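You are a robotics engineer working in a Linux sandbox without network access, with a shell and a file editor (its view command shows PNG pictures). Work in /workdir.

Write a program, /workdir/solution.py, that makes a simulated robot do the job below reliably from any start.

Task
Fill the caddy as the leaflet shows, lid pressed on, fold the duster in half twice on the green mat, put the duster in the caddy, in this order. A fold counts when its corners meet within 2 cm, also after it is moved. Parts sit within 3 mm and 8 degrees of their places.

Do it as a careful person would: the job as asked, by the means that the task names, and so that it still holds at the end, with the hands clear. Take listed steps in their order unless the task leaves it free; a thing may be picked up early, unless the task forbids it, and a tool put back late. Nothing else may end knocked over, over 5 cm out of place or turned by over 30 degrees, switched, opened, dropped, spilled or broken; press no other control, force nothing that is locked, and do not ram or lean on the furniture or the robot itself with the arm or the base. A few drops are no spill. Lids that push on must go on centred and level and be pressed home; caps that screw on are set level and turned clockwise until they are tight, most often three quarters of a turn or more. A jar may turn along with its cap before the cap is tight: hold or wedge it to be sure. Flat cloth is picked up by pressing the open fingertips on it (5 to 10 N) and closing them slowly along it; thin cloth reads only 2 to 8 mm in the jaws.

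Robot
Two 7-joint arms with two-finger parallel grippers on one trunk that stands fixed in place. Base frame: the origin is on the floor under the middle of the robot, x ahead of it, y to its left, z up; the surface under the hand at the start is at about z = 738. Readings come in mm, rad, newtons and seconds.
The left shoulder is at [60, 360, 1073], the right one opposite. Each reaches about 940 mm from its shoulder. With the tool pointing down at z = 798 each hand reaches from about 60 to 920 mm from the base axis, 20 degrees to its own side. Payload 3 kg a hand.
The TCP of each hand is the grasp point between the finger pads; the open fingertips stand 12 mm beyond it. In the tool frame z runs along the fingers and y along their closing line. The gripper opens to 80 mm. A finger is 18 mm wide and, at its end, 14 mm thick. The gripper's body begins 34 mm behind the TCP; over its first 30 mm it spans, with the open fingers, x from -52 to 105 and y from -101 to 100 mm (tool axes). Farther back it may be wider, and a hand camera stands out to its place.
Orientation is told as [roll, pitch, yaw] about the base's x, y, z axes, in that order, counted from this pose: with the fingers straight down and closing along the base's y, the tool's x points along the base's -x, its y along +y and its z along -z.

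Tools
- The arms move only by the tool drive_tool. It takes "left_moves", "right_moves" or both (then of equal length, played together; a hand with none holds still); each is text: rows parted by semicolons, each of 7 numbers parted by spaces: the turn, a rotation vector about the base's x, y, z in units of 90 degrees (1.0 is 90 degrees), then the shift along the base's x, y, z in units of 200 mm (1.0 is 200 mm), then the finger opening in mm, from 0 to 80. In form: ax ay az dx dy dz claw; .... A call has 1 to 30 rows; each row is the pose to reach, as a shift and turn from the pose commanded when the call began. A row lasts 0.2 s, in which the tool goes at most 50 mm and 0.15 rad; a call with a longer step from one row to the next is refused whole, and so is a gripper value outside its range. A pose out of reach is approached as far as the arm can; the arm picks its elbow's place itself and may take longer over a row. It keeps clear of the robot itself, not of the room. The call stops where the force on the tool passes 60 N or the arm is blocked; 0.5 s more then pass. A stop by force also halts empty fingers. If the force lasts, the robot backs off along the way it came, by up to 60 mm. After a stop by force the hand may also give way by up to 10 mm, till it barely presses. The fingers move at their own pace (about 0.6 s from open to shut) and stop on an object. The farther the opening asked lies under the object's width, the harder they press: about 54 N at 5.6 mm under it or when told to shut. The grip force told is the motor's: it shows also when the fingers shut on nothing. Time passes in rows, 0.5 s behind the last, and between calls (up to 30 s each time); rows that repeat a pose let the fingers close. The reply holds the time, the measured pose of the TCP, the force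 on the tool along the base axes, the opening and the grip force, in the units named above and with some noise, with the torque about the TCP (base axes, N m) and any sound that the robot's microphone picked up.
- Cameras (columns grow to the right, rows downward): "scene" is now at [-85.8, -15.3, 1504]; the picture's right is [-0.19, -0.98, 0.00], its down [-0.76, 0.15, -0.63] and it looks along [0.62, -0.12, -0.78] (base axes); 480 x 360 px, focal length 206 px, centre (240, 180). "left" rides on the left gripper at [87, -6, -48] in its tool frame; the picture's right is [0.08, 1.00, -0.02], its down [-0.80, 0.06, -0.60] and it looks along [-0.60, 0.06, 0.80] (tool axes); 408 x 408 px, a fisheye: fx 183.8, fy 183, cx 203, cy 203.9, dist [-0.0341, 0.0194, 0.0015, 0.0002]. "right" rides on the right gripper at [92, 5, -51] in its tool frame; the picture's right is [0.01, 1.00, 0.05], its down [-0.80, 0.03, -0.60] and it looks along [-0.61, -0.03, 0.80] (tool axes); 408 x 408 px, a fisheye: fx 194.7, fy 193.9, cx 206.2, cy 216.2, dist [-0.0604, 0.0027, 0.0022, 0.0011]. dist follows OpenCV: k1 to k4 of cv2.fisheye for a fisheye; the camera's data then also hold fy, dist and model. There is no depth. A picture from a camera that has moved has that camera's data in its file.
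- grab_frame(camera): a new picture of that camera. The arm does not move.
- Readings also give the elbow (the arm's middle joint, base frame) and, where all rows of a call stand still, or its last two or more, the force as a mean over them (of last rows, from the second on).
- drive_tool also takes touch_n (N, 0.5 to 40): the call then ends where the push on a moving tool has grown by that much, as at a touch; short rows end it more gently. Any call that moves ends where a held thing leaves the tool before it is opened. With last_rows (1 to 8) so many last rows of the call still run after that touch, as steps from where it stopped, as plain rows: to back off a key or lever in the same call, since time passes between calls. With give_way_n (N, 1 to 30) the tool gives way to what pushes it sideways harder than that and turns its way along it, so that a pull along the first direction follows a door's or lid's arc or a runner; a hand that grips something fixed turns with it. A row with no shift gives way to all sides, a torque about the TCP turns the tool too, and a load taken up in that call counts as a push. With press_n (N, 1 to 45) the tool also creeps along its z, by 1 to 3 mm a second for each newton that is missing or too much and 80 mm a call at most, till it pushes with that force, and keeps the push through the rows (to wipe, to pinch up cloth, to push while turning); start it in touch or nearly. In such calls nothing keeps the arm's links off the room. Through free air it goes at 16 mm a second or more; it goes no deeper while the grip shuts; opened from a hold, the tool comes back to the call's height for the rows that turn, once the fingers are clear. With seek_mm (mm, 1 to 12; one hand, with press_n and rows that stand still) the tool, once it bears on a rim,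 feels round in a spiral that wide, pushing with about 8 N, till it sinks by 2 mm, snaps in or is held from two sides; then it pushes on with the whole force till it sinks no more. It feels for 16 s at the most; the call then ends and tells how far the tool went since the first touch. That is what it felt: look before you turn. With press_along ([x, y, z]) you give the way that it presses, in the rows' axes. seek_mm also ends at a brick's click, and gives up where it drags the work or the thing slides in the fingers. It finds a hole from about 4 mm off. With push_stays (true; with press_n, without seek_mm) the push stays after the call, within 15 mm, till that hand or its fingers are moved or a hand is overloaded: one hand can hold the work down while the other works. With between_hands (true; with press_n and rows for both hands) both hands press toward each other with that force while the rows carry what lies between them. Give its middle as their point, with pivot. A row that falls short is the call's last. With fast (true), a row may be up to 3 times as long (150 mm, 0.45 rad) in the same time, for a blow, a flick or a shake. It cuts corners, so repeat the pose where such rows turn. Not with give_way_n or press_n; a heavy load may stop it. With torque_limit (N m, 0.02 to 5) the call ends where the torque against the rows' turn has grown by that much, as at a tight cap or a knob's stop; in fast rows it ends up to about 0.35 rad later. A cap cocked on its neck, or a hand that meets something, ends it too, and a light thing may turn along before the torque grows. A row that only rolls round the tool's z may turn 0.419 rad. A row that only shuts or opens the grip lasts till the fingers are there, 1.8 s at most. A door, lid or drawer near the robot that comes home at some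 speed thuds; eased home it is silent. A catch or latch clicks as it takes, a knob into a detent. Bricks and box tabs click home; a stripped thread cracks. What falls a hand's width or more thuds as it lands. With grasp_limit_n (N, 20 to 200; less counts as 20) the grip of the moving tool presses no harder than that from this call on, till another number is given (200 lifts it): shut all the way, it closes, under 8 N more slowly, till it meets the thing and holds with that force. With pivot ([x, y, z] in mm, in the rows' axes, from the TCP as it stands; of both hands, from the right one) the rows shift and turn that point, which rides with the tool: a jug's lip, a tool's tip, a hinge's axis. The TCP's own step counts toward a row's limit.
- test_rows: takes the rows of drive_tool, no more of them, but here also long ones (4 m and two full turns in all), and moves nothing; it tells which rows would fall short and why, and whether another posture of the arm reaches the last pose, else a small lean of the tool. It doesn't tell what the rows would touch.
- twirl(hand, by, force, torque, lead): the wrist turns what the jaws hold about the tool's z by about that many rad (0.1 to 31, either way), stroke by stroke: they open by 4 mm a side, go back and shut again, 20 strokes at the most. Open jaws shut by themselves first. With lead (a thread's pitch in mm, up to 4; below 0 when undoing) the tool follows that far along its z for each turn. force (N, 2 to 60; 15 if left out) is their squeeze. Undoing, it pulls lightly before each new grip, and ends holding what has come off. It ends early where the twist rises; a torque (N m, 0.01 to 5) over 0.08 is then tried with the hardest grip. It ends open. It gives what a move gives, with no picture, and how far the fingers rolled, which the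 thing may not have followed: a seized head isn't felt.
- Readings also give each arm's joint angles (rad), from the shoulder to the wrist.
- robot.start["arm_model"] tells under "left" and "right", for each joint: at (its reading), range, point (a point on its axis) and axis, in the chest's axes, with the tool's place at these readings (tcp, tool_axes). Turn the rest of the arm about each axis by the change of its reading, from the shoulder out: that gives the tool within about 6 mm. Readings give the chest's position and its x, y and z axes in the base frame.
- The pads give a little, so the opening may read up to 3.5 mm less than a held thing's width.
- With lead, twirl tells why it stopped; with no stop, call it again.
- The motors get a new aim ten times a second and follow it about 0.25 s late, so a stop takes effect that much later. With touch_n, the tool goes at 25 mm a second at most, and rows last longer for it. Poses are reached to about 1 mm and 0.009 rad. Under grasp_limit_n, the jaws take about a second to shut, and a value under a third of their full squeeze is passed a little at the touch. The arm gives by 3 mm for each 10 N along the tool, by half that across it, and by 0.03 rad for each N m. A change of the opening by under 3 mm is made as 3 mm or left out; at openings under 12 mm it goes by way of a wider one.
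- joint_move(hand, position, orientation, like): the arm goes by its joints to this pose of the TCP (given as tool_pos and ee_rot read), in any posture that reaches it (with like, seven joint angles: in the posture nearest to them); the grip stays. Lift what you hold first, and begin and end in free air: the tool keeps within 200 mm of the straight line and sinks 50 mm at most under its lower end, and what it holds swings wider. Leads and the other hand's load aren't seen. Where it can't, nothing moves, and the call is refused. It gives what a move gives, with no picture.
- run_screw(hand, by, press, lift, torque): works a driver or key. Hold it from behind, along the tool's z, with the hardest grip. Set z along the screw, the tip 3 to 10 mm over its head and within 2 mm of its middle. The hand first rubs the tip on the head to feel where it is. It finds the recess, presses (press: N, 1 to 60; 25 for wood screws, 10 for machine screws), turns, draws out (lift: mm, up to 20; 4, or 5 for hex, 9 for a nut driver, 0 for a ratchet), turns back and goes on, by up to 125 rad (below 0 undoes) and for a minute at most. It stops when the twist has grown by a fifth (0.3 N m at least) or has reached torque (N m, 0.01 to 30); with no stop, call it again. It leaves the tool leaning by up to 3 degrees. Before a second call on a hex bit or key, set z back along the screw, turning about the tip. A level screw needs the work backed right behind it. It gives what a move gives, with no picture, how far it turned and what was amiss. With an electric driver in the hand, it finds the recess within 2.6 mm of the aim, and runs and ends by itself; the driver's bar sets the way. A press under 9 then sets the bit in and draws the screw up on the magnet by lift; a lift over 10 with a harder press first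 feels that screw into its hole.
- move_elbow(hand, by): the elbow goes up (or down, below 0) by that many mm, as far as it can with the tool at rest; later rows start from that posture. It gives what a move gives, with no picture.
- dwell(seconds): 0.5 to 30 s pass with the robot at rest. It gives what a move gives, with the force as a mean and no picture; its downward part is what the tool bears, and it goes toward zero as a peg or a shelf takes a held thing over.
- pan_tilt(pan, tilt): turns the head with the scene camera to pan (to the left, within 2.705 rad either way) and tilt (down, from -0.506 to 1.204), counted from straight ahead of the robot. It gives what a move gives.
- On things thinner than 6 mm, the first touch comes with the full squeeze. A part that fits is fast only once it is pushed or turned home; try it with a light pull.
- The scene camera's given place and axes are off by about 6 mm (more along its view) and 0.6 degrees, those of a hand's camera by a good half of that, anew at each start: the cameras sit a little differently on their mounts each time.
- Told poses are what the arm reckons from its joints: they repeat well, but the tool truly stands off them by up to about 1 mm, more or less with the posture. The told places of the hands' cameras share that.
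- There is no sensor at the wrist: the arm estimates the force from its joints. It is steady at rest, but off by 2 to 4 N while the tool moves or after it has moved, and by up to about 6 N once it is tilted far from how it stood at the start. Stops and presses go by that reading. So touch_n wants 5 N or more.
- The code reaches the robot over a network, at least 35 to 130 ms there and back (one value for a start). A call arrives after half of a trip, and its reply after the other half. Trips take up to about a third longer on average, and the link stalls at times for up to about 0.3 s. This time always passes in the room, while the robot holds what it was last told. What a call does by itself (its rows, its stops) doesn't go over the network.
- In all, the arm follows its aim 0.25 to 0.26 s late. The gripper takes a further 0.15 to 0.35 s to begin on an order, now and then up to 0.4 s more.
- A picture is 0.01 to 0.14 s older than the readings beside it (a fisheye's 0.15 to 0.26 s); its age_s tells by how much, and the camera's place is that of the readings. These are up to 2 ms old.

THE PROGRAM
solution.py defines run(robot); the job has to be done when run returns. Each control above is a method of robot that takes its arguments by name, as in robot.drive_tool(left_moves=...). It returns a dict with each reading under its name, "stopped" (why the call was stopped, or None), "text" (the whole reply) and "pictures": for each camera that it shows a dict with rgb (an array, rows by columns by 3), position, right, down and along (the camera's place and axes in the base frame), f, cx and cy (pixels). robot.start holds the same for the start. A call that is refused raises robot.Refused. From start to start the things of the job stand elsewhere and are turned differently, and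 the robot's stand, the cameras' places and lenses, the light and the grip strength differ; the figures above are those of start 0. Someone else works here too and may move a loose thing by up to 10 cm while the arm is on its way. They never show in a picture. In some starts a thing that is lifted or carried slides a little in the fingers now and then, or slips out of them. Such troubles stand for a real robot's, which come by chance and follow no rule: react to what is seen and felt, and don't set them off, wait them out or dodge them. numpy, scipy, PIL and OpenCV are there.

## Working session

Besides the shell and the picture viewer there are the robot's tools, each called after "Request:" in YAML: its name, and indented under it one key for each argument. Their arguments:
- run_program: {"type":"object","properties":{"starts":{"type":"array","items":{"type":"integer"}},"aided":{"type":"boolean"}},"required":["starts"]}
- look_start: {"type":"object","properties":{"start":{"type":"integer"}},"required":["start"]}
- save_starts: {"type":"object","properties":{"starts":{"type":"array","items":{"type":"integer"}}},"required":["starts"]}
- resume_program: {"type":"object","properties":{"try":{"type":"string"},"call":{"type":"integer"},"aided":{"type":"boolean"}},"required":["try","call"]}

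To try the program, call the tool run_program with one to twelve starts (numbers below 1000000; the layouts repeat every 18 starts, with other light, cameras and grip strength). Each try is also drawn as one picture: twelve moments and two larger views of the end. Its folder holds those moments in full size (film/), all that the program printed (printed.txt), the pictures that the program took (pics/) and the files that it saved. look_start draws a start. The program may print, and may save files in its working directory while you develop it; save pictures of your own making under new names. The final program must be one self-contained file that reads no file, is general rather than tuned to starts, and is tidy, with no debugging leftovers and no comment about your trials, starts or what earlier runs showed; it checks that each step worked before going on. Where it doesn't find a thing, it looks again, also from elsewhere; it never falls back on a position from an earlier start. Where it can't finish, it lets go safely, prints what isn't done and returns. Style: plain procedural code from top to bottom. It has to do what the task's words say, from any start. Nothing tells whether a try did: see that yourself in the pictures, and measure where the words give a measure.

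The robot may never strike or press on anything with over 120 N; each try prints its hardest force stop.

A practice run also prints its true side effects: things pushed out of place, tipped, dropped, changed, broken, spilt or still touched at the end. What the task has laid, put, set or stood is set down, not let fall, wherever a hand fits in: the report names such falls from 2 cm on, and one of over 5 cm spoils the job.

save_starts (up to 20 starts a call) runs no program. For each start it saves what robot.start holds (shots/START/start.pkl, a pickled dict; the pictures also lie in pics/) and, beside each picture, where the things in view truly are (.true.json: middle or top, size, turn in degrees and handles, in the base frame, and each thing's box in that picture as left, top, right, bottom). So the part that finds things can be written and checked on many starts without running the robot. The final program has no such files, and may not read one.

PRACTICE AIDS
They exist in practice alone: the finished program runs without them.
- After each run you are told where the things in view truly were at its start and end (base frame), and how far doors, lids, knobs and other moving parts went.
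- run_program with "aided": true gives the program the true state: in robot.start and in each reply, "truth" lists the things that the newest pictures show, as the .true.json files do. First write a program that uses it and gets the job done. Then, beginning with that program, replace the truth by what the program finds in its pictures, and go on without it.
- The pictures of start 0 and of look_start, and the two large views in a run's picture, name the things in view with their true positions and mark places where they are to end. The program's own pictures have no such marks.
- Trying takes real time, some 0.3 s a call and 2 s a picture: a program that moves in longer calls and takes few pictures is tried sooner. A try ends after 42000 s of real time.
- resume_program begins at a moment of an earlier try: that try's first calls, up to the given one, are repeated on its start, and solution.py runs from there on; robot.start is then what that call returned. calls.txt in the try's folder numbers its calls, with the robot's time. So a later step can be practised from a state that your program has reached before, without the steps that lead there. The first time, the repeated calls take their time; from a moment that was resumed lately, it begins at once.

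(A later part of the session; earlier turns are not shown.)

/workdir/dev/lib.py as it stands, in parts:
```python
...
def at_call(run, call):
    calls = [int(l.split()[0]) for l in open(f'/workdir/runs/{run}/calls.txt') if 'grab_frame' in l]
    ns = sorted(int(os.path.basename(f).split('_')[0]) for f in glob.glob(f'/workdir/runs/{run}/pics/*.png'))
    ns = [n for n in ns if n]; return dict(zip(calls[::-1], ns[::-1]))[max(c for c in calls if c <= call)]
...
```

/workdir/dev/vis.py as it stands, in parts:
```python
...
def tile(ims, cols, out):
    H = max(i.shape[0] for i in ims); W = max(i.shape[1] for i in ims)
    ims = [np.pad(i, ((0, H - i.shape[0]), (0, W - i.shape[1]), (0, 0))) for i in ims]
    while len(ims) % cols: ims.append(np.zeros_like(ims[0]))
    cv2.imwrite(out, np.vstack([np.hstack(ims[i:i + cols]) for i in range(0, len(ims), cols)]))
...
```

Request:
run_program:
  starts: [34,35,36,38,39,42,104,105,112,133,145,149]
  aided: true

```text
start 34: the program ran to its end; ended at 185 s after 154 calls; force stops 0; side effects: none; picture: runs/091_start34/film.png
truly, at the start (base frame, mm): wax tin middle [648.0, -63.0, 757.0], turned 142.0 degrees; wax brush middle [678.0, 169.0, 746.0], turned 164.0 degrees; tin lid middle [698.0, 20.0, 742.0], turned 146.0 degrees; duster middle [543.0, 117.0, 754.0], its own corners [[642.0, 167.0, 738.0], [638.0, 95.0, 751.0], [471.0, 103.0, 737.0], [520.0, 213.0, 737.0]], 24% lying open; green mat top [698.0, -147.0, 736.0], turned -97.0 degrees; caddy top [574.0, -455.0, 742.0], turned -106.0 degrees; caddy middle [538.0, -444.0, 752.0], turned -106.0 degrees; waxing caddy leaflet middle [910.0, -160.0, 861.0], turned -97.0 degrees
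truly, at the end (base frame, mm): wax tin middle [648.0, -63.0, 757.0], turned 142.0 degrees; wax brush middle [678.0, 169.0, 746.0], turned 164.0 degrees; tin lid middle [698.0, 20.0, 742.0], turned 146.0 degrees; duster middle [543.0, 117.0, 754.0], its own corners [[642.0, 167.0, 738.0], [638.0, 95.0, 751.0], [471.0, 103.0, 737.0], [520.0, 213.0, 737.0]], 24% lying open; green mat top [698.0, -147.0, 736.0], turned -97.0 degrees; caddy top [574.0, -455.0, 742.0], turned -106.0 degrees; caddy middle [538.0, -444.0, 752.0], turned -106.0 degrees; ladder rung middle [383.0, -686.0, 835.0], turned -85.0 degrees; ladder rung middle [439.0, -681.0, 835.0], turned -85.0 degrees; ladder rung middle [495.0, -675.0, 835.0], turned -85.0 degrees; rung stand middle [439.0, -681.0, 750.0], turned 5.0 degrees

start 35: the program ran to its end; ended at 459 s after 346 calls; force stops 0; side effects: none; picture: runs/091_start35/film.png
truly, at the start (base frame, mm): wax tin middle [659.0, 151.0, 763.0], turned -3.0 degrees; wax brush middle [672.0, 280.0, 753.0], turned 14.0 degrees; tin lid middle [737.0, 314.0, 749.0], turned -15.0 degrees; duster middle [529.0, 208.0, 762.0], its own corners [[579.0, 247.0, 745.0], [627.0, 206.0, 759.0], [449.0, 179.0, 745.0], [446.0, 217.0, 745.0]], 24% lying open; green mat top [760.0, -25.0, 744.0], turned -85.0 degrees; caddy top [681.0, -349.0, 750.0], turned -101.0 degrees; caddy middle [647.0, -342.0, 758.0], turned -101.0 degrees
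truly, at the end (base frame, mm): wax tin middle [556.0, -281.0, 774.0], turned -1.0 degrees; wax brush middle [539.0, -374.0, 805.0], turned 18.0 degrees; tin lid middle [556.0, -281.0, 792.0], turned -9.0 degrees; duster middle [529.0, 208.0, 762.0], its own corners [[579.0, 247.0, 745.0], [627.0, 206.0, 759.0], [449.0, 179.0, 745.0], [446.0, 217.0, 745.0]], 24% lying open; green mat top [760.0, -25.0, 744.0], turned -85.0 degrees; caddy top [682.0, -350.0, 750.0], turned -101.0 degrees; caddy middle [648.0, -343.0, 758.0], turned -101.0 degrees; ladder rung middle [654.0, -570.0, 843.0], turned -85.0 degrees; ladder rung middle [599.0, -575.0, 843.0], turned -85.0 degrees; ladder rung middle [710.0, -566.0, 843.0], turned -85.0 degrees; rung stand middle [654.0, -570.0, 758.0], turned 5.0 degrees

start 36: the program ran to its end; ended at 493 s after 357 calls; force stops 0; side effects: none; picture: runs/091_start36/film.png
truly, at the start (base frame, mm): wax tin middle [774.0, 75.0, 757.0], turned 113.0 degrees; wax brush middle [653.0, 184.0, 747.0], turned 169.0 degrees; tin lid middle [744.0, 258.0, 743.0], turned 63.0 degrees; duster middle [500.0, 203.0, 754.0], its own corners [[593.0, 241.0, 739.0], [589.0, 159.0, 752.0], [394.0, 193.0, 738.0], [473.0, 301.0, 738.0]], 27% lying open; green mat top [699.0, -129.0, 738.0], turned -92.0 degrees; caddy top [583.0, -429.0, 743.0], turned -85.0 degrees; waxing caddy leaflet middle [848.0, -241.0, 865.0], turned -85.0 degrees; caddy middle [548.0, -432.0, 752.0], turned -85.0 degrees
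truly, at the end (base frame, mm): wax tin middle [442.0, -399.0, 769.0], turned 123.0 degrees; wax brush middle [453.0, -497.0, 800.0], turned 19.0 degrees; tin lid middle [442.0, -399.0, 787.0], turned 68.0 degrees; duster middle [500.0, 203.0, 754.0], its own corners [[593.0, 241.0, 739.0], [589.0, 159.0, 752.0], [394.0, 193.0, 738.0], [473.0, 301.0, 738.0]], 27% lying open; green mat top [699.0, -129.0, 738.0], turned -92.0 degrees; caddy top [587.0, -429.0, 743.0], turned -84.0 degrees; ladder rung middle [529.0, -657.0, 848.0], turned -92.0 degrees; ladder rung middle [466.0, -655.0, 848.0], turned -92.0 degrees; ladder rung middle [591.0, -660.0, 848.0], turned -92.0 degrees; caddy middle [552.0, -433.0, 752.0], turned -84.0 degrees; rung stand middle [529.0, -657.0, 753.0], turned -2.0 degrees; waxing caddy leaflet middle [848.0, -241.0, 865.0], turned -85.0 degrees

start 38: the program ran to its end; ended at 463 s after 337 calls; force stops 0; side effects: none; picture: runs/091_start38/film.png
truly, at the start (base frame, mm): wax tin middle [842.0, 411.0, 758.0], turned -158.0 degrees; wax brush middle [590.0, 329.0, 747.0], turned -174.0 degrees; tin lid middle [625.0, 64.0, 744.0], turned 73.0 degrees; duster middle [459.0, 223.0, 757.0], its own corners [[517.0, 317.0, 741.0], [543.0, 257.0, 745.0], [449.0, 238.0, 789.0], [349.0, 249.0, 739.0]], 22% lying open; green mat top [725.0, 42.0, 738.0], turned -75.0 degrees; caddy top [698.0, -294.0, 744.0], turned -78.0 degrees; caddy middle [664.0, -301.0, 753.0], turned -78.0 degrees
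truly, at the end (base frame, mm): wax tin middle [553.0, -286.0, 769.0], turned -153.0 degrees; wax brush middle [577.0, -380.0, 800.0], turned 47.0 degrees; tin lid middle [553.0, -286.0, 787.0], turned 69.0 degrees; duster middle [459.0, 223.0, 757.0], its own corners [[517.0, 317.0, 741.0], [543.0, 257.0, 745.0], [449.0, 238.0, 789.0], [349.0, 249.0, 739.0]], 22% lying open; green mat top [725.0, 42.0, 738.0], turned -75.0 degrees; caddy top [699.0, -295.0, 744.0], turned -76.0 degrees; ladder rung middle [716.0, -513.0, 842.0], turned -75.0 degrees; ladder rung middle [659.0, -528.0, 842.0], turned -75.0 degrees; caddy middle [665.0, -303.0, 753.0], turned -76.0 degrees; ladder rung middle [773.0, -498.0, 842.0], turned -75.0 degrees; rung stand middle [716.0, -513.0, 753.0], turned 15.0 degrees

start 39: the program ran to its end; ended at 446 s after 362 calls; force stops 0; side effects: none; picture: runs/091_start39/film.png
truly, at the start (base frame, mm): wax tin middle [849.0, 59.0, 763.0], turned 62.0 degrees; wax brush middle [763.0, 132.0, 752.0], turned 160.0 degrees; tin lid middle [697.0, -115.0, 748.0], turned 44.0 degrees; duster middle [610.0, 118.0, 758.0], its own corners [[712.0, 151.0, 743.0], [697.0, 80.0, 765.0], [496.0, 85.0, 743.0], [575.0, 209.0, 743.0]], 26% lying open; green mat top [758.0, -185.0, 742.0], turned -101.0 degrees; caddy top [640.0, -460.0, 748.0], turned -103.0 degrees; caddy middle [603.0, -451.0, 758.0], turned -103.0 degrees; ladder rung middle [561.0, -687.0, 847.0], turned -72.0 degrees; ladder rung middle [448.0, -668.0, 839.0], turned -101.0 degrees; ladder rung middle [504.0, -706.0, 847.0], turned -72.0 degrees; waxing caddy leaflet middle [939.0, -279.0, 884.0], turned -98.0 degrees; rung stand middle [504.0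, -706.0, 757.0], turned 18.0 degrees
truly, at the end (base frame, mm): wax tin middle [504.0, -377.0, 776.0], turned 33.0 degrees; wax brush middle [479.0, -482.0, 810.0], turned 21.0 degrees; tin lid middle [504.0, -377.0, 796.0], turned 46.0 degrees; duster middle [610.0, 118.0, 759.0], its own corners [[713.0, 151.0, 743.0], [695.0, 79.0, 769.0], [497.0, 86.0, 743.0], [567.0, 209.0, 743.0]], 26% lying open; green mat top [758.0, -185.0, 742.0], turned -101.0 degrees; caddy top [643.0, -461.0, 748.0], turned -104.0 degrees; ladder rung middle [448.0, -668.0, 839.0], turned -101.0 degrees; ladder rung middle [504.0, -706.0, 847.0], turned -72.0 degrees; ladder rung middle [561.0, -687.0, 847.0], turned -72.0 degrees; caddy middle [606.0, -452.0, 758.0], turned -104.0 degrees; rung stand middle [504.0, -706.0, 757.0], turned 18.0 degrees

start 42: the program ran to its end; ended at 515 s after 359 calls; force stops 0; side effects: none; picture: runs/091_start42/film.png
truly, at the start (base frame, mm): wax tin middle [706.0, 62.0, 757.0], turned -147.0 degrees; wax brush middle [740.0, 178.0, 746.0], turned 3.0 degrees; tin lid middle [887.0, 116.0, 742.0], turned -8.0 degrees; duster middle [587.0, 98.0, 753.0], its own corners [[691.0, 126.0, 737.0], [692.0, 27.0, 737.0], [520.0, 129.0, 760.0], [506.0, 218.0, 739.0]], 31% lying open; green mat top [771.0, -138.0, 736.0], turned -96.0 degrees; caddy top [646.0, -425.0, 743.0], turned -79.0 degrees; caddy middle [611.0, -432.0, 752.0], turned -79.0 degrees; ladder rung middle [513.0, -650.0, 836.0], turned -96.0 degrees; ladder rung middle [569.0, -656.0, 836.0], turned -96.0 degrees; ladder rung middle [625.0, -661.0, 836.0], turned -96.0 degrees; waxing caddy leaflet middle [921.0, -266.0, 868.0], turned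 -94.0 degrees
truly, at the end (base frame, mm): wax tin middle [500.0, -412.0, 769.0], turned -127.0 degrees; wax brush middle [520.0, -510.0, 801.0], turned -16.0 degrees; tin lid middle [500.0, -412.0, 787.0], turned 28.0 degrees; duster middle [587.0, 98.0, 751.0], its own corners [[691.0, 127.0, 737.0], [693.0, 30.0, 737.0], [520.0, 130.0, 754.0], [506.0, 218.0, 738.0]], 31% lying open; green mat top [771.0, -138.0, 736.0], turned -96.0 degrees; caddy top [650.0, -427.0, 743.0], turned -78.0 degrees; ladder rung middle [569.0, -656.0, 836.0], turned -96.0 degrees; ladder rung middle [625.0, -661.0, 836.0], turned -96.0 degrees; ladder rung middle [513.0, -650.0, 836.0], turned -96.0 degrees; caddy middle [615.0, -434.0, 752.0], turned -78.0 degrees; rung stand middle [569.0, -656.0, 751.0], turned -6.0 degrees; waxing caddy leaflet middle [921.0, -266.0, 868.0], turned -94.0 degrees

start 104: the program ran to its end; ended at 371 s after 310 calls; force stops 0; side effects: none; picture: runs/091_start104/film.png
truly, at the start (base frame, mm): wax tin middle [853.0, 136.0, 765.0], turned -134.0 degrees; wax brush middle [661.0, 111.0, 755.0], turned -1.0 degrees; tin lid middle [748.0, 190.0, 751.0], turned 10.0 degrees; duster middle [523.0, 129.0, 766.0], its own corners [[612.0, 175.0, 747.0], [607.0, 85.0, 757.0], [452.0, 141.0, 747.0], [495.0, 217.0, 747.0]], 21% lying open; green mat top [669.0, -206.0, 746.0], turned -100.0 degrees; caddy top [514.0, -472.0, 752.0], turned -96.0 degrees; caddy middle [480.0, -468.0, 760.0], turned -96.0 degrees; waxing caddy leaflet middle [809.0, -162.0, 881.0], turned -92.0 degrees
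truly, at the end (base frame, mm): wax tin middle [381.0, -417.0, 776.0], turned -102.0 degrees; wax brush middle [372.0, -512.0, 807.0], turned -2.0 degrees; tin lid middle [381.0, -417.0, 794.0], turned 26.0 degrees; duster middle [523.0, 129.0, 766.0], its own corners [[612.0, 175.0, 747.0], [607.0, 85.0, 757.0], [452.0, 141.0, 747.0], [495.0, 217.0, 747.0]], 21% lying open; green mat top [669.0, -206.0, 746.0], turned -100.0 degrees; caddy top [514.0, -472.0, 752.0], turned -95.0 degrees; caddy middle [480.0, -469.0, 760.0], turned -95.0 degrees; ladder rung middle [367.0, -696.0, 855.0], turned -100.0 degrees; ladder rung middle [428.0, -707.0, 855.0], turned -100.0 degrees; ladder rung middle [488.0, -717.0, 855.0], turned -100.0 degrees; rung stand middle [428.0, -707.0, 761.0], turned -10.0 degrees

start 105: the program ran to its end; ended at 504 s after 355 calls; force stops 0; side effects: none; picture: runs/091_start105/film.png
truly, at the start (base frame, mm): wax tin middle [682.0, 60.0, 761.0], turned 41.0 degrees; wax brush middle [565.0, 227.0, 750.0], turned -157.0 degrees; tin lid middle [772.0, 384.0, 746.0], turned -57.0 degrees; duster middle [459.0, 109.0, 756.0], its own corners [[508.0, 204.0, 742.0], [549.0, 133.0, 751.0], [396.0, 77.0, 742.0], [348.0, 111.0, 742.0]], 25% lying open; green mat top [781.0, -5.0, 741.0], turned -58.0 degrees; caddy top [856.0, -287.0, 747.0], turned -41.0 degrees; caddy middle [832.0, -314.0, 756.0], turned -41.0 degrees
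truly, at the end (base frame, mm): wax tin middle [733.0, -367.0, 773.0], turned 89.0 degrees; wax brush middle [809.0, -431.0, 805.0], turned 64.0 degrees; tin lid middle [733.0, -367.0, 792.0], turned 1.0 degrees; duster middle [459.0, 109.0, 758.0], its own corners [[510.0, 205.0, 742.0], [549.0, 131.0, 753.0], [396.0, 77.0, 742.0], [346.0, 112.0, 744.0]], 25% lying open; green mat top [781.0, -5.0, 741.0], turned -58.0 degrees; caddy top [861.0, -286.0, 747.0], turned -41.0 degrees; caddy middle [838.0, -314.0, 756.0], turned -41.0 degrees; ladder rung middle [941.0, -537.0, 850.0], turned -58.0 degrees; ladder rung middle [888.0, -570.0, 850.0], turned -58.0 degrees; ladder rung middle [993.0, -504.0, 850.0], turned -58.0 degrees; rung stand middle [941.0, -537.0, 756.0], turned 32.0 degrees

start 112: the program ran to its end; ended at 962 s after 567 calls; force stops 0; side effects: none; picture: runs/091_start112/film.png
truly, at the start (base frame, mm): wax tin middle [678.0, -187.0, 757.0], turned 179.0 degrees; wax brush middle [609.0, 47.0, 746.0], turned 157.0 degrees; tin lid middle [693.0, -3.0, 742.0], turned -31.0 degrees; duster middle [422.0, -33.0, 752.0], its own corners [[473.0, 18.0, 737.0], [527.0, -35.0, 750.0], [360.0, -32.0, 737.0], [348.0, 37.0, 737.0]], 25% lying open; green mat top [592.0, -269.0, 736.0], turned -104.0 degrees; caddy top [427.0, -528.0, 742.0], turned -84.0 degrees; caddy middle [389.0, -532.0, 752.0], turned -84.0 degrees; waxing caddy leaflet middle [817.0, -337.0, 863.0], turned -104.0 degrees; ladder rung middle [375.0, -767.0, 836.0], turned -104.0 degrees; ladder rung middle [320.0, -753.0, 836.0], turned -104.0 degrees; ladder rung middle [264.0, -740.0, 836.0], turned -104.0 degrees
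truly, at the end (base frame, mm): wax tin middle [272.0, -497.0, 770.0], turned -159.0 degrees; wax brush middle [283.0, -602.0, 803.0], turned -123.0 degrees; tin lid middle [272.0, -497.0, 789.0], turned -43.0 degrees; duster middle [425.0, -527.0, 748.0], its own corners [[355.0, -476.0, 744.0], [355.0, -479.0, 743.0], [353.0, -476.0, 754.0], [358.0, -468.0, 751.0]], 26% lying open; green mat top [592.0, -269.0, 736.0], turned -104.0 degrees; caddy top [427.0, -528.0, 742.0], turned -84.0 degrees; caddy middle [389.0, -532.0, 752.0], turned -84.0 degrees

start 133: the program ran to its end; ended at 536 s after 385 calls; force stops 0; side effects: none; picture: runs/091_start133/film.png
truly, at the start (base frame, mm): wax tin middle [528.0, 79.0, 754.0], turned 141.0 degrees; wax brush middle [574.0, 293.0, 744.0], turned 172.0 degrees; tin lid middle [811.0, 321.0, 740.0], turned 24.0 degrees; duster middle [414.0, 208.0, 752.0], its own corners [[457.0, 262.0, 736.0], [508.0, 205.0, 748.0], [330.0, 180.0, 736.0], [374.0, 290.0, 736.0]], 22% lying open; green mat top [635.0, -18.0, 735.0], turned -89.0 degrees; caddy top [571.0, -303.0, 741.0], turned -83.0 degrees; waxing caddy leaflet middle [806.0, -32.0, 860.0], turned -94.0 degrees; caddy middle [536.0, -307.0, 749.0], turned -83.0 degrees
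truly, at the end (base frame, mm): wax tin middle [426.0, -277.0, 766.0], turned 134.0 degrees; wax brush middle [438.0, -375.0, 798.0], turned 16.0 degrees; tin lid middle [426.0, -277.0, 784.0], turned 96.0 degrees; duster middle [414.0, 208.0, 752.0], its own corners [[457.0, 262.0, 736.0], [508.0, 205.0, 748.0], [330.0, 180.0, 736.0], [374.0, 290.0, 736.0]], 22% lying open; green mat top [635.0, -18.0, 735.0], turned -89.0 degrees; caddy top [571.0, -303.0, 741.0], turned -83.0 degrees; caddy middle [536.0, -307.0, 749.0], turned -83.0 degrees; ladder rung middle [548.0, -553.0, 838.0], turned -89.0 degrees; ladder rung middle [490.0, -554.0, 838.0], turned -89.0 degrees; ladder rung middle [432.0, -555.0, 838.0], turned -89.0 degrees; rung stand middle [490.0, -554.0, 749.0], turned 1.0 degrees

start 145: the program ran to its end; ended at 489 s after 350 calls; force stops 0; side effects: none; picture: runs/091_start145/film.png
truly, at the start (base frame, mm): wax tin middle [677.0, 106.0, 757.0], turned 119.0 degrees; wax brush middle [596.0, 254.0, 746.0], turned 179.0 degrees; tin lid middle [503.0, 366.0, 743.0], turned -170.0 degrees; duster middle [439.0, 126.0, 755.0], its own corners [[479.0, 187.0, 738.0], [534.0, 129.0, 741.0], [382.0, 115.0, 738.0], [344.0, 155.0, 738.0]], 24% lying open; green mat top [699.0, -45.0, 737.0], turned -82.0 degrees; caddy top [637.0, -374.0, 743.0], turned -86.0 degrees; caddy middle [602.0, -376.0, 752.0], turned -86.0 degrees; waxing caddy leaflet middle [896.0, 37.0, 864.0], turned -72.0 degrees
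truly, at the end (base frame, mm): wax tin middle [494.0, -341.0, 768.0], turned 124.0 degrees; wax brush middle [502.0, -438.0, 799.0], turned 48.0 degrees; tin lid middle [494.0, -341.0, 786.0], turned -164.0 degrees; duster middle [439.0, 126.0, 755.0], its own corners [[479.0, 187.0, 738.0], [534.0, 129.0, 741.0], [382.0, 115.0, 738.0], [344.0, 155.0, 738.0]], 24% lying open; green mat top [699.0, -45.0, 737.0], turned -82.0 degrees; caddy top [637.0, -374.0, 743.0], turned -85.0 degrees; ladder rung middle [628.0, -596.0, 840.0], turned -82.0 degrees; ladder rung middle [571.0, -605.0, 840.0], turned -82.0 degrees; caddy middle [603.0, -377.0, 752.0], turned -85.0 degrees; ladder rung middle [686.0, -588.0, 840.0], turned -82.0 degrees; rung stand middle [628.0, -596.0, 752.0], turned 8.0 degrees

start 149: the program ran to its end; ended at 1324 s after 689 calls; force stops 0; side effects: duster is still touched; picture: runs/091_start149/film.png
truly, at the start (base frame, mm): wax tin middle [673.0, 106.0, 755.0], turned 174.0 degrees; wax brush middle [559.0, 245.0, 743.0], turned -154.0 degrees; tin lid middle [783.0, 326.0, 740.0], turned 39.0 degrees; duster middle [474.0, 114.0, 750.0], its own corners [[538.0, 211.0, 735.0], [567.0, 152.0, 756.0], [413.0, 39.0, 735.0], [387.0, 166.0, 735.0]], 26% lying open; green mat top [782.0, 21.0, 734.0], turned -56.0 degrees; caddy top [898.0, -287.0, 740.0], turned -54.0 degrees; caddy middle [868.0, -309.0, 749.0], turned -54.0 degrees
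truly, at the end (base frame, mm): wax tin middle [752.0, -338.0, 767.0], turned -164.0 degrees; wax brush middle [814.0, -422.0, 800.0], turned 54.0 degrees; tin lid middle [752.0, -338.0, 786.0], turned 126.0 degrees; duster middle [564.0, 149.0, 741.0], its own corners [[458.0, 171.0, 735.0], [543.0, 15.0, 735.0], [472.0, 217.0, 743.0], [512.0, 269.0, 735.0]], 35% lying open; caddy top [900.0, -287.0, 740.0], turned -54.0 degrees
```

```bash
cd /workdir; python dev/summ.py 091 | cut -c1-900
```

```text
34: <SETBACK@45 find_caddy a place is out of the right hand's reach> <SETBACK@97 find_caddy a place is out of the right hand's reach> <SETBACK@149 find_caddy a place is out of the right hand's reach> CRASH
35: <STOP@140 work_fingers<fit_in<put_round stopped in row 3 (right hand):> <SETBACK@212 stand_brush the brush does not stand in its hole> <SETBACK@236 stand_brush the caddy's hole is not where it was expected> <SETBACK@257 stand_brush the caddy's hole is not where it was expected> <SETBACK@278 stand_brush the caddy's hole is not where it was expected> <SETBACK@299 stand_brush the caddy's hole is not where it was expected> <SETBACK@320 stand_brush the caddy's hole is not where it was expected> <SETBACK@341 stand_brush the caddy's hole is not where it was expected> CRASH
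36: <STOP@144 work_fingers<fit_in<put_round stopped in row 3 (right hand):> <SETBACK@215 stand_brush the brush does not stand in its hole> <SETBACK@247 stand_brush the caddy's hole is not where it was expected> <SETBACK@268 stand_brush the caddy's hole is not where it was expected> <SETBACK@289 stand_brush the caddy's hole is not where it was expected> <SETBACK@310 stand_brush the caddy's hole is not where it was expected> <SETBACK@331 stand_brush the caddy's hole is not where it was expected> <SETBACK@352 stand_brush the caddy's hole is not where it was expected> CRASH
38: <SETBACK@200 stand_brush the brush does not stand in its hole> <SETBACK@224 stand_brush the caddy's hole is not where it was expected> <SETBACK@245 stand_brush the caddy's hole is not where it was expected> <SETBACK@266 stand_brush the caddy's hole is not where it was expected> <SETBACK@287 stand_brush the caddy's hole is not where it was expected> <SETBACK@308 stand_brush the caddy's hole is not where it was expected> <SETBACK@332 stand_brush the caddy's hole is not where it was expected> CRASH
39: <STOP@71 arrive<travel<travel_to_best stopped in row 6 (left hand): t> <SETBACK@71 seat_tin stopped in row 6 (left hand): the held thing left t> <SETBACK@104 seat_tin the tin was not found> <STOP@194 work_fingers<fit_in<put_round stopped in row 3 (right hand):> <SETBACK@273 stand_brush a place is out of the right hand's reach> <SETBACK@287 stand_brush a place is out of the right hand's reach> <SETBACK@301 stand_brush a place is out of the right hand's reach> <SETBACK@315 stand_brush a place is out of the right hand's reach> <SETBACK@329 stand_brush a place is out of the right hand's reach> <SETBACK@343 stand_brush a place is out of the right hand's reach> <SETBACK@357 stand_brush a place is out of the right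 hand's reach> CRASH
42: <STOP@123 arrive<travel<travel_to_best stopped in row 25 (left hand): > <SETBACK@123 close_tin stopped in row 25 (left hand): the held thing left> <SETBACK@225 stand_brush the brush does not stand in its hole> <SETBACK@249 stand_brush the caddy's hole is not where it was expected> <SETBACK@270 stand_brush the caddy's hole is not where it was expected> <SETBACK@291 stand_brush the caddy's hole is not where it was expected> <SETBACK@312 stand_brush the caddy's hole is not where it was expected> <SETBACK@333 stand_brush the caddy's hole is not where it was expected> <SETBACK@354 stand_brush the caddy's hole is not where it was expected> CRASH
104: <SETBACK@221 stand_brush the brush does not stand in its hole> <SETBACK@235 stand_brush a place is out of the right hand's reach> <SETBACK@249 stand_brush a place is out of the right hand's reach> <SETBACK@263 stand_brush a place is out of the right hand's reach> <SETBACK@277 stand_brush a place is out of the right hand's reach> <SETBACK@291 stand_brush a place is out of the right hand's reach> <SETBACK@305 stand_brush a place is out of the right hand's reach> CRASH
105: <SETBACK@96 seat_tin the tin does not stand in its recess> <SETBACK@224 stand_brush the brush does not stand in its hole> <SETBACK@245 stand_brush the caddy's hole is not where it was expected> <SETBACK@266 stand_brush the caddy's hole is not where it was expected> <SETBACK@287 stand_brush the caddy's hole is not where it was expected> <SETBACK@308 stand_brush the caddy's hole is not where it was expected> <SETBACK@329 stand_brush the caddy's hole is not where it was expected> <SETBACK@350 stand_brush the caddy's hole is not where it was expected> CRASH
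112: <SETBACK@94 seat_tin a place is out of the right hand's reach> <STOP@147 arrive<travel<travel_to_best stopped in row 12 (right hand):> <SETBACK@147 close_tin stopped in row 12 (right hand): the held thing lef> <STOP@182 work_fingers<fit_in<put_round stopped in row 3 (right hand):> <SETBACK@195 close_tin a place is out of the right hand's reach> FILLED@273/380s .53 .73 .97 sk7(4) sk2(4) p(44 2.3 2.3) ONCE@401:[3,5] sc(2.7 3.1) TWICE@451:11/10 s11/10 s11/10 READY@497:11/10 sc(4.3) l(4.3) way135,0 PUT@517:14/12 <SETBACK@517 stow_duster a place is out of the right hand's reach> <SETBACK@562 stow_duster the duster was not found> CRASH
133: <SETBACK@211 stand_brush the brush did not enter its hole> <SETBACK@272 stand_brush the brush does not stand in its hole> <SETBACK@296 stand_brush the caddy's hole is not where it was expected> <SETBACK@317 stand_brush the caddy's hole is not where it was expected> <SETBACK@338 stand_brush the caddy's hole is not where it was expected> <SETBACK@359 stand_brush the caddy's hole is not where it was expected> <SETBACK@380 stand_brush the caddy's hole is not where it was expected> CRASH
145: <STOP@138 work_fingers<fit_in<put_round stopped in row 3 (right hand):> <SETBACK@213 stand_brush the brush does not stand in its hole> <SETBACK@240 stand_brush the caddy's hole is not where it was expected> <SETBACK@261 stand_brush the caddy's hole is not where it was expected> <SETBACK@282 stand_brush the caddy's hole is not where it was expected> <SETBACK@303 stand_brush the caddy's hole is not where it was expected> <SETBACK@324 stand_brush the caddy's hole is not where it was expected> <SETBACK@345 stand_brush the caddy's hole is not where it was expected> CRASH
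149: <STOP@140 work_fingers<fit_in<put_round stopped in row 3 (right hand):> FILLED@205/321s .52 .72 .95 sk1(1) sk10(10) sk6(7) p(44 2.2 2.2) ONCE@350:[3,4] sc(2.9 6.0) FELL FELL <STOP@389 arrive<carry<fold_over stopped in row 4 (left hand): the arm> <SETBACK@389 fold_duster stopped in row 4 (left hand): the arm was blocke> <STOP@390 empty_hands<persist stopped in row 13 (left hand): the arm w> FELL .30 .30 .30 .31 .34 .34 .33 .52 .50 .51 .49 .52 p(44 2.9) drawn .33 .35 CRASH
```

```bash
cd /workdir && sed -n 1,135p src/e_parts.py
```

```text
# ---------------------------------------------------------------- close looks

def viewpoints(hand, place, distance=115):
    """Poses that bring the hand camera over a place, or as nearly so as reach and room allow."""
    choices = []
    inward = heading(bearing(SHOULDER[hand] - place))
    for short, pitch in ((0, 10), (0, 25), (50, 10), (50, 30), (100, -10)):
        for yaw in range(0, 360, 15):
            axes = facing(yaw, pitch)
            if short < 100 or heading(yaw) @ inward < -0.7:
                choices.append((place + distance * UP + short * inward - axes @ CAMERA, axes, 1.5 * short + 2 * abs(pitch - 10)))
    return ranked_poses(hand, choices, 80, job.load.get(hand))


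def look_at(hand, place, distance=115):
    travel_to_best(hand, viewpoints(hand, place, distance), hold=1)
    return take_picture(hand)


def take_turn(place):
    """The right hand wherever it reaches with ease, else the nearer one; the other makes way."""
    right_reaches = apart(place, SHOULDER["right"]) < max(740, apart(place, SHOULDER["left"]))
    unwind()
    park("left" if right_reaches else "right")
    return "right" if right_reaches else "left"


def close_looks(guesses, height, distance):
    """Look down on one guess after the other; give the hand, its picture and the point at that height each time."""
    for guess in guesses:
        hand, near = take_turn(guess), above(guess, ground(guess) + height)
        try:
            picture = look_at(hand, near, distance)
        except Setback:
            continue
        yield hand, picture, near


def sight_seat(name, distance=115):
    """Look down on the recess or the hole, and put the caddy where it is seen."""
    expected = caddy_place(name, height_of("block"))
    found = find_circle(look_at("right", expected, distance), expected, job.scale * RADIUS[name], distance / 3)
    if found is None:
        job.caddy.centre = job.guesses["caddy"]
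        raise Setback(f"the caddy's {name} is not where it was expected")
    job.caddy.centre = job.caddy.centre + found - expected
    return found


def measure_caddy():
    """Find the caddy's recess and hole, and from them its place, its yaw and the size of the things."""
    for last in (False, True):
        try:
            recess = sight_seat("recess", 150)
            break
        except Setback:
            job.caddy.yaw += 180
            if last:
                raise
    expected = caddy_place("hole", height_of("block"))
    picture = look_at("right", (recess + expected) / 2, 150)
    recess = find_circle(picture, recess, job.scale * RADIUS["recess"], 15)
    hole = find_circle(picture, expected, job.scale * RADIUS["hole"], 30)
    if recess is None or hole is None:
        raise Setback("the caddy's hole was not found")
    job.scale = apart(recess, hole) / apart(IN_CADDY["recess"], IN_CADDY["hole"])
    job.caddy.yaw = bearing(recess - hole) - 90
    job.caddy.centre = above(job.caddy.centre + recess - caddy_place("recess"), 0)


def calibrate_camera():
    """See the recess and the hole from several sides, and work out how the right camera sits on its hand."""
    names = ("recess", "hole")
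    seats = np.array([caddy_place(name, height_of("block")) for name in names])
    sightings = []
    for seat, turn, distance in ((0, 0, 110), (1, 0, 110), (1, 150, 110), (0, 150, 110), (0, 150, 230), (0, 0, 230)):
        wanted = facing(bearing(seats[0] - SHOULDER["right"]) + turn)
        poses = viewpoints("right", seats[seat], distance)
        travel_to_best("right", sorted(poses, key=lambda pose: -round(np.sum(pose[1] * wanted), 2)), hold=1)
        picture = take_picture("right")
        for index, name in enumerate(names):
            found = find_circle(picture, seats[index], job.scale * RADIUS[name], 18)
            if found is not None:
                sightings.append((picture, index, project(picture, found)))

    def misfits(values):
        places = seats + np.c_[values[6:].reshape(2, 2), [0, 0]]
        pixels = [project({**picture, **corrected_camera(picture, values[:6])}, places[index]) - pixel
                  for picture, index, pixel in sightings]
        return np.concatenate([*pixels, 0.5 * values[:6] / [3, 3, 3, 0.005, 0.005, 0.005]])

    fit = least_squares(misfits, np.zeros(10), loss="soft_l1")
    log('calib', len(sightings), fit.x[:3], np.degrees(fit.x[3:6]), np.abs(fit.fun).max())
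    if len(sightings) < 7 or np.percentile(np.abs(fit.fun), 85) > 1.5:
        raise Setback("the views of the caddy do not agree")
    job.camera_error["right"] = fit.x[:6]


def find_caddy():
    job.caddy = None
    feel_table()
    measure_caddy()
    calibrate_camera()
    measure_caddy()


# ---------------------------------------------------------------- picking up and setting down

def lowest_grasp(axes, grip):
    """Height of the TCP at which the fingertips just clear what lies under them."""
    return 1.5 + np.abs(axes[2]) @ [9, grip / 2 + 14, TIP]


def grasp(hand, point, axes, width, extent):
    """Come down gently round a part, whose outer points are extent, and shut the fingers on it."""
    if go(hand, point, axes, step=5, touch_n=8) and position(hand)[2] > point[2] + 3:
        raise Setback("the fingers met something on their way down")
    work_fingers([hand], [0, 0], grasp_limit_n=200)
    job.load[hand] = SimpleNamespace(width=width, axes=axes, points=(extent - position(hand)) @ axes)
    check_hold(hand)


def holds(hand):
    return hand in job.load and abs(opening(hand) - job.load[hand].width) < 7


def check_hold(hand):
    if not holds(hand):
        raise Setback("the fingers do not hold the part")


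def let_go(hand, wider=20):
    job.load.pop(hand, None)
    work_fingers([hand], [min(opening(hand) + wider, 80)] * 2)
```

```bash
cd /workdir && sed -n '/^def brush_stands/,$p' src/e_parts.py; cat dev/lib.py; ls runs/091_start35/pics | tail -30 | tr '\n' ' '; head -c 900 runs/091_start34/log.txt
```

```text
def brush_stands():
    """Whether the red handle is seen to rise from the caddy's hole."""
    hole, picture = caddy_place("hole", height_of("block")), look_at("right", caddy_place("recess"), 230)
    across = unit(np.cross(hole - picture["place"], UP))
    lines = np.array([[hole + height * UP + side * across for side in range(-30, 31)] for height in (15, 30, 45)])
    warmth = np.percentile(sample(picture, lines, "tint")[..., 0], [45, 88], axis=1)
    log('brush stands', warmth)
    return warmth[1].min() > 0.55 and (warmth[1] - warmth[0]).min() > 0.2


def set_brush():
    """Put the brush's handle into the caddy's hole."""
    survey()
    hole = sight_seat("hole")
    end, along = pick_brush(job.guesses["brush"])
    lying = tool_axes("right") @ along
    upright = turned(np.cross(lying, UP), np.degrees(np.arccos(lying[2]))) @ tool_axes("right")
    floor, depth = above(hole, height_of("hole")), height_of("block") - height_of("hole")
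    choices = [(floor - turned(UP, turn) @ upright @ end, turned(UP, turn) @ upright, 0) for turn in range(0, 360, 10)]
    if shift(["right"], 22 * UP, step=8):
        raise Setback("the brush slipped")
    point, axes = travel_to_best("right", ranked_poses("right", choices, 40), back=depth + 20, hold=1)
    seen = find_circle(take_picture("right"), hole, job.scale * RADIUS["hole"], 15)
    log('brush', tt('wax brush'), hole, seen is not None and seen - hole, bearing(axes[:, 2]) - job.caddy.yaw, np.array(job.readings['right_joint angles']))
    if seen is None or apart(seen, hole) > 5:
        raise Setback("the caddy's hole is not where it was")
    hops = [size * heading(bearing(axes[:, 2]) + turn) for size in (3, 6) for turn in (0, 180, 60, 120, 240, 300)]
    if fit_in(point, axes, depth, 12, hops[:8]) > 0.65 * depth:
        raise Setback("the brush did not enter its hole")
    let_go("right")
    go("right", position("right") - 60 * tool_axes("right")[:, 2], step=15)
    shift(["right"], 100 * UP)


def stand_brush():
    """Stand the brush on its handle in the caddy's hole."""
    if not brush_stands():
        set_brush()
        if not brush_stands():
            raise Setback("the brush does not stand in its hole")
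    job.stowed["hole"] = (14, height_of("hole") + job.scale * BRUSH_LENGTH)


import sys, glob, pickle, json, os
sys.path.insert(0, '/workdir/dev')
import vis
for f in sorted(glob.glob('/workdir/src/*.py')): exec(compile(open(f).read(), f, 'exec'))
np.set_printoptions(precision=2, suppress=True, linewidth=200)
def fix(p):
    p.setdefault('place', np.array(p['position'], float)); p.setdefault('axes', np.array([p['right'], p['down'], p['along']], float)); return p
def load(f): return fix(pickle.load(open(f, 'rb')))
def alltruth(pics):
    T = {}
    for p in pics: T.update(vis.things(p))
    return T
class FakeRobot:
    def grab_frame(s, camera): return {'pictures': {camera: s.p}}
def retake(f):
    p = pickle.load(open(f, 'rb')); h = 'left' if '_left_' in f else 'right'
    job.robot = FakeRobot(); job.robot.p = p; job.readings = {}
    for k, (pos, ax, op) in p['tools'].items():
        job.readings.update({k + '_tool_pos': pos, k + '_ee_rot': Rotation.from_matrix(ax @ TOOL_DOWN.T).as_euler('xyz'), k + '_grip_width': op})
    if 'state' in p: job.__dict__.update(p['state'])
    return take_picture(h)
def reset():
    job.__dict__.clear(); job.camera_error = {h: np.zeros(6) for h in HANDS}; job.mat_tint = {}; job.table = 738.; job.caddy = None; job.scale = 1.0
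def draw_map(pics, f=0.75):
    g = job.grid; im = np.zeros(g.shape); n = np.zeros(g.shape[:2])
    for p in pics: v = in_view(p, g); im += sample(p, g) * v[..., None]; n += v
    im = (im / np.maximum(n, 1)[..., None])[..., ::-1].astype(np.uint8).copy()
    px = lambda q: (int((q[1] - g[0, 0, 1]) / CELL), int((q[0] - g[0, 0, 0]) / CELL))
    im[job.free ^ ndimage.binary_erosion(job.free)] = (0, 255, 0)
    for k, c in (('others', (255, 0, 0)), ('parts', (255, 255, 255)), ('duster', (0, 0, 0))):
        for q in job.things.get(k, []): im[px(q)[::-1]] = c
    for o in (job.mat, caddy_outline()): cv2.polylines(im, [np.array([px(q) for q in o])], True, (255, 0, 255))
    for k, c in (('tin', (0, 255, 255)), ('lid', (255, 255, 0)), ('brush', (0, 0, 255))): cv2.circle(im, px(job.guesses[k][0]), 14, c, 1)
    return im[::-1, ::-1][50:-70].copy()
def from_png(run, n):
    f = glob.glob(f'/workdir/runs/{run}/pics/{n:03d}_*.png')[0]; h = 'left' if 'left' in f else 'right'
    p = json.load(open(f[:-3] + 'json')); p['rgb'] = cv2.imread(f)[..., ::-1].copy()
    for g in sorted(glob.glob(f'/workdir/runs/{run}/snap*.pkl'))[:1]: job.__dict__.update(pickle.load(open(g, 'rb'))['state'])
    ax = np.array([p['right'], p['down'], p['along']]).T @ np.array([[0, 1, 0], [-0.8, 0, -0.6], [-0.6, 0, 0.8]])
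    job.robot = FakeRobot(); job.robot.p = p
    job.readings = {h + '_tool_pos': np.array(p['position']) - ax @ CAMERA, h + '_ee_rot': Rotation.from_matrix(ax @ TOOL_DOWN.T).as_euler('xyz')}
    return take_picture(h)
def at_call(run, call):
    calls = [int(l.split()[0]) for l in open(f'/workdir/runs/{run}/calls.txt') if 'grab_frame' in l]
    ns = sorted(int(os.path.basename(f).split('_')[0]) for f in glob.glob(f'/workdir/runs/{run}/pics/*.png'))
    ns = [n for n in ns if n]; return dict(zip(calls[::-1], ns[::-1]))[max(c for c in calls if c <= call)]
def begin(run, table=738.):
    reset(); job.table = table; job.stowed = {}
    for n in sorted(int(os.path.basename(f).split('_')[0]) for f in glob.glob(f'/workdir/runs/{run}/pics/*.png') if not os.path.basename(f).startswith('000'))[:2]: from_png(run, n)
347_right.json 347_right.png 349_left.json 349_left.png 350_right.json 350_right.png 352_left.json 352_left.png 353_right.json 353_right.png 358_right.json 358_right.png 365_right.json 365_right.png 368_left.json 368_left.png 369_right.json 369_right.png 371_left.json 371_left.png 372_right.json 372_right.png 374_left.json 374_left.png 375_right.json 375_right.png 380_right.json 380_right.png 385_right.json 385_right.png [45 51] SETBACK find_caddy a place is out of the right hand's reach
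[50 58] wound right [2.,0.3,-1.9,2.5,-2.9,-0.6,0.3]
[53 64] unwound right [0.1,-0.,0.1,2.,0.,1.2,0.1]
[97 115] SETBACK find_caddy a place is out of the right hand's reach
[102 122] wound right [2.,0.3,-1.9,2.5,-2.8,-0.6,0.3]
[105 129] unwound right [0.1,-0.,0.,2.,-0.,1.2,0.1]
[149 179] SETBACK find_caddy a place is out of the right hand's reach
[153 185] CRASH ^^^^^^^^
  File "solution.py", line 1457, in persist
    return step()
  File "solution.py", line 682, in find_caddy
    calibrate_camera()
    ~~~~~~~~~~~~~~~~^^
  File "solution.py", line 658, in calibrate_camera
    travel_to_best("right", sorted(poses, key=lambda pose: -round(np.sum(pose[1] * wanted), 2)), hold=1)
    ~~~~~~~~~~~~~~^^^^^^^^^^^^^^^^^^^^^^^^^^^^^^^^^^^^^^^^^^^^^^^^^^^^^^^^^^^^^^^^^^^^^^^^^^^^^^^^^^^^^^
  File "solution.py", line 577, in travel_to
```

```bash
cd /workdir && for s in 35 36 38 42 104 105 112 133 145 149; do grep 'brush stands' runs/091_start$s/log.txt | head -3 | cut -d' ' -f1,5 | tr '\n' ' '; echo; done; python - <<'E'
exec(open('/workdir/dev/lib.py').read())
ims=[]
for s,c in ((35,212),(36,215),(38,200),(104,221)):
    r=f'091_start{s}'; n=at_call(r,c); f=glob.glob(f'/workdir/runs/{r}/pics/{n:03d}_*.png')[0]; ims.append(cv2.imread(f)[::-1,::-1][70:330,60:350])
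vis.tile(ims,4,'/tmp/a.png')
E
```

```text
[155 [[0.4,0.4,0.4],[0.4,0.4,0.4]] [212 [[0.4,0.4,0.4],[0.9,0.9,0.5]] [219 [[0.4,0.4,0.4],[0.9,0.9,0.5]] 
[159 [[0.4,0.4,0.4],[0.6,0.4,0.4]] [215 [[0.4,0.4,0.4],[0.8,0.9,0.5]] [230 [[0.4,0.4,0.4],[0.8,0.9,0.6]] 
[143 [[0.4,0.4,0.4],[0.8,0.5,0.5]] [200 [[0.4,0.4,0.4],[0.9,1.,0.5]] [207 [[0.4,0.4,0.4],[0.9,1.,0.5]] 
[176 [[0.4,0.4,0.4],[0.5,0.4,0.4]] [225 [[0.4,0.4,0.4],[1.,1.1,0.5]] [232 [[0.4,0.4,0.4],[1.,1.1,0.5]] 
[164 [[0.4,0.4,0.4],[0.7,0.4,0.4]] [221 [[0.4,0.4,0.4],[0.9,1.,0.5]] 
[176 [[0.4,0.4,0.4],[0.6,0.4,0.4]] [224 [[0.4,0.4,0.4],[0.9,1.,0.5]] [231 [[0.4,0.4,0.4],[0.9,0.9,0.5]] 
[219 [[0.4,0.4,0.4],[0.4,0.4,0.4]] [272 [[0.4,0.4,0.4],[0.9,0.9,0.6]] 
[145 [[0.4,0.4,0.4],[0.4,0.4,0.4]] [226 [[0.4,0.4,0.4],[0.4,0.4,0.4]] [272 [[0.4,0.4,0.4],[0.7,0.8,0.4]] 
[153 [[0.4,0.4,0.4],[0.4,0.4,0.4]] [213 [[0.4,0.4,0.4],[0.8,0.9,0.5]] [223 [[0.4,0.4,0.4],[0.8,0.9,0.5]] 
[155 [[0.4,0.4,0.4],[0.5,0.4,0.4]] [204 [[0.4,0.4,0.4],[0.9,1.,0.6]] 
```

View /tmp/a.png

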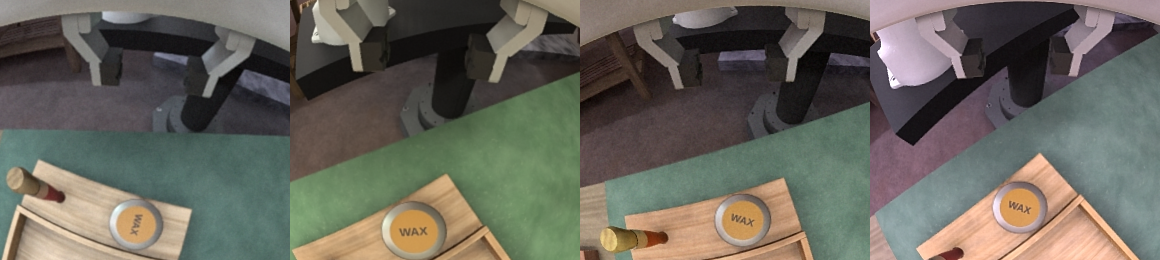

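```bash
cd /workdir && for s in 104 39; do grep -A14 CRASH runs/091_start$s/log.txt | grep ' in ' | sed 's/.* in //' | tr '\n' ' '; echo; done; grep -n 'FELL\|SHORT\|STOP\|scooped\|far end' runs/091_start149/log.txt runs/091_start112/log.txt | cut -d: -f3- | cut -c1-330; sed -n '/^def top_in_recess/,/^def find_brush/p' src/e_parts.py
```

```text
brush_stands look_at travel_to_best 
brush_stands look_at travel_to_best 
[140 211] STOP work_fingers<fit_in<put_round stopped in row 3 (right hand): it sank and bears again, or is held from two sides; the commanded pose is now t
[381 636] scooped 2.90 6.00 [-1.1,-0.8,2.4,2.7,0.4,-0.,-0.] [-0.5,1.,1.,2.4,-2.4,0.5,0.2] | [[266,63,2],[263,60,1],[-10,73,21],[-12,70,25]] 0.47 [4,5,274,279,277,276]
[384 641] far end [[259,61,3],[262,-80,3]] 145.36 | [[265,63,2],[262,61,1],[178,74,91],[178,71,95]] 0.26 [4,5,124,128,125,126]
[385 641] FELL arrive<carry<fold_over [-2.4,-0.4,2.9,2.5,0.7,0.2,-1.1] [-0.1,1.2,1.,1.6,-1.,1.,-1.] he arm can: row 5 (row 5: the arm would meet the other arm; short by 7.0 mm and 0.0 rad) right_tool_pos: [572.8, 79.3, 785.3] right_ee_rot: [0.007, -0.124, 2.206] right_w
[386 644] FELL arrive<carry<fold_over [-2.4,-0.4,2.9,2.4,0.7,0.2,-1.1] [-0.1,1.2,1.,1.6,-1.,1.,-1.] he arm can: row 1 (row 1: the arm would meet the other arm; short by 6.0 mm and 0.0 rad) right_tool_pos: [573.6, 79.2, 784.1] right_ee_rot: [-0.002, -0.118, 2.198] right_
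[388 644] far end [[259,61,3],[268,-79,3]] 145.36 | [[265,65,2],[262,61,1],[201,62,58],[202,60,61]] 0.25 [5,4,83,86,85,84]
[389 644] STOP arrive<carry<fold_over stopped in row 4 (left hand): the arm was blocked (arm near the other arm); the commanded pose is now the meas
[390 646] STOP empty_hands<persist stopped in row 13 (left hand): the arm was blocked (arm near the other arm); the commanded pose is now the mea
[390 646] FELL empty_hands<persist [-2.2,-0.4,2.7,2.4,0.7,0.4,-1.1] [-0.2,1.4,1.3,1.5,-1.3,1.2,-1.]  arm can: row 13 (row 13: the arm would meet the other arm; short by 22.0 mm and 0.0 rad) right_tool_pos: [584.3, 85.8, 814.1] right_ee_rot: [0.01, -0.129, 2.213] right_w
[147 195] STOP arrive<travel<travel_to_best stopped in row 12 (right hand): the held thing left the tool; the commanded pose is now the measured one
[182 253] STOP work_fingers<fit_in<put_round stopped in row 3 (right hand): it sank and bears again, or is held from two sides; the commanded pose is now t
[433 726] scooped 2.70 3.10 [0.4,0.3,0.3,2.7,-2.7,0.4,1.5] [-1.1,-0.8,2.2,2.5,-1.1,-0.1,1.1] | [[266,59,1],[263,57,0],[-8,74,21],[-10,70,26]] 0.47 [3,7,273,278,275,275]
[436 732] far end [[281,61,3],[283,-78,3]] 146.47 | [[274,61,1],[271,59,0],[185,73,89],[185,70,94]] 0.27 [3,6,125,129,126,128]
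[439 734] far end [[282,60,3],[296,-74,3]] 146.47 | [[274,62,1],[272,60,0],[227,60,52],[228,57,56]] 0.26 [2,5,69,72,69,72]
[506 864] scooped 4.30 [-1.2,-0.7,2.4,2.4,-0.5,0.2,0.5] | [[-8,-4,19],[-8,-2,19],[-16,-7,37],[-18,3,35]] 0.24 [2,10,20,20,20,19]
def top_in_recess(name, aside=0):
    """The middle of the top of the tin or the lid if it is seen over the recess, from that far aside; else None."""
    top = caddy_place("recess", height_of("recess") + height_of("closed tin" if name == "lid" else "tin"))
    return find_round(name, look_at("right", top + aside * heading(job.caddy.yaw + 90)), top, 35)


def tin_is_seated():
    """Whether the tin stands upright at the height that the recess gives it."""
    straight = top_in_recess("tin")
    aslant = None if straight is None else top_in_recess("tin", 90)
    log('tin seen', straight is not None and straight - caddy_place("recess"), aslant is not None and aslant - straight)
    return aslant is not None and apart(aslant, straight) < 3 and apart(straight, caddy_place("recess")) < 20


def seat_tin():
    """Stand the tin in the caddy's recess."""
    survey()
    if not tin_is_seated():
        put_round("tin", above(sight_seat("recess", 125), height_of("recess")), height_of("block") - height_of("recess"), 12)
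        if not tin_is_seated():
            raise Setback("the tin does not stand in its recess")
    job.stowed["recess"] = (job.scale * RADIUS["lid"], height_of("recess") + height_of("tin") - 3)


def set_lid():
    """Set the lid on the tin."""
    survey()
    top = top_in_recess("tin")
    if top is None:
        job.caddy.centre = job.guesses["caddy"]
        raise Setback("the tin is not where it was put")
    job.caddy.centre = above(job.caddy.centre + top - caddy_place("recess"), 0)
    overlap = height_of("tin") + height_of("lid") - height_of("closed tin")
    put_round("lid", top - overlap * UP, overlap, 20)


def close_tin():
    """Put the lid on the tin and press it home."""
    if top_in_recess("lid") is None:
        set_lid()
    top = top_in_recess("lid")
    if top is None:
        raise Setback("the lid does not lie on the tin")
    travel_to_best("right", ranked_poses("right", upright_choices(top + 14 * UP, [0, 0, TIP]), 0), grip=0, hold=2)
    touch_down("right", 18)
    press_down("right", 40)
    proud = position("right")[2] - TIP - top[2]
    log('lid proud', proud, force("right"))
    shift(["right"], 30 * UP)
    work_fingers(["right"], [80, 80])
    if proud < -2.5:
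        raise Setback("the lid does not lie on the tin")
    if proud > 2.5:
        foot, axes = top + (proud - height_of("lid")) * UP, tool_axes("right")
        grasp("right", foot + lowest_grasp(axes, 80) * UP, axes, 2 * job.scale * RADIUS["lid"], rim("lid", foot))
        raise Setback("the lid did not go home")


# ---------------------------------------------------------------- the brush

def find_brush(picture, near):
```

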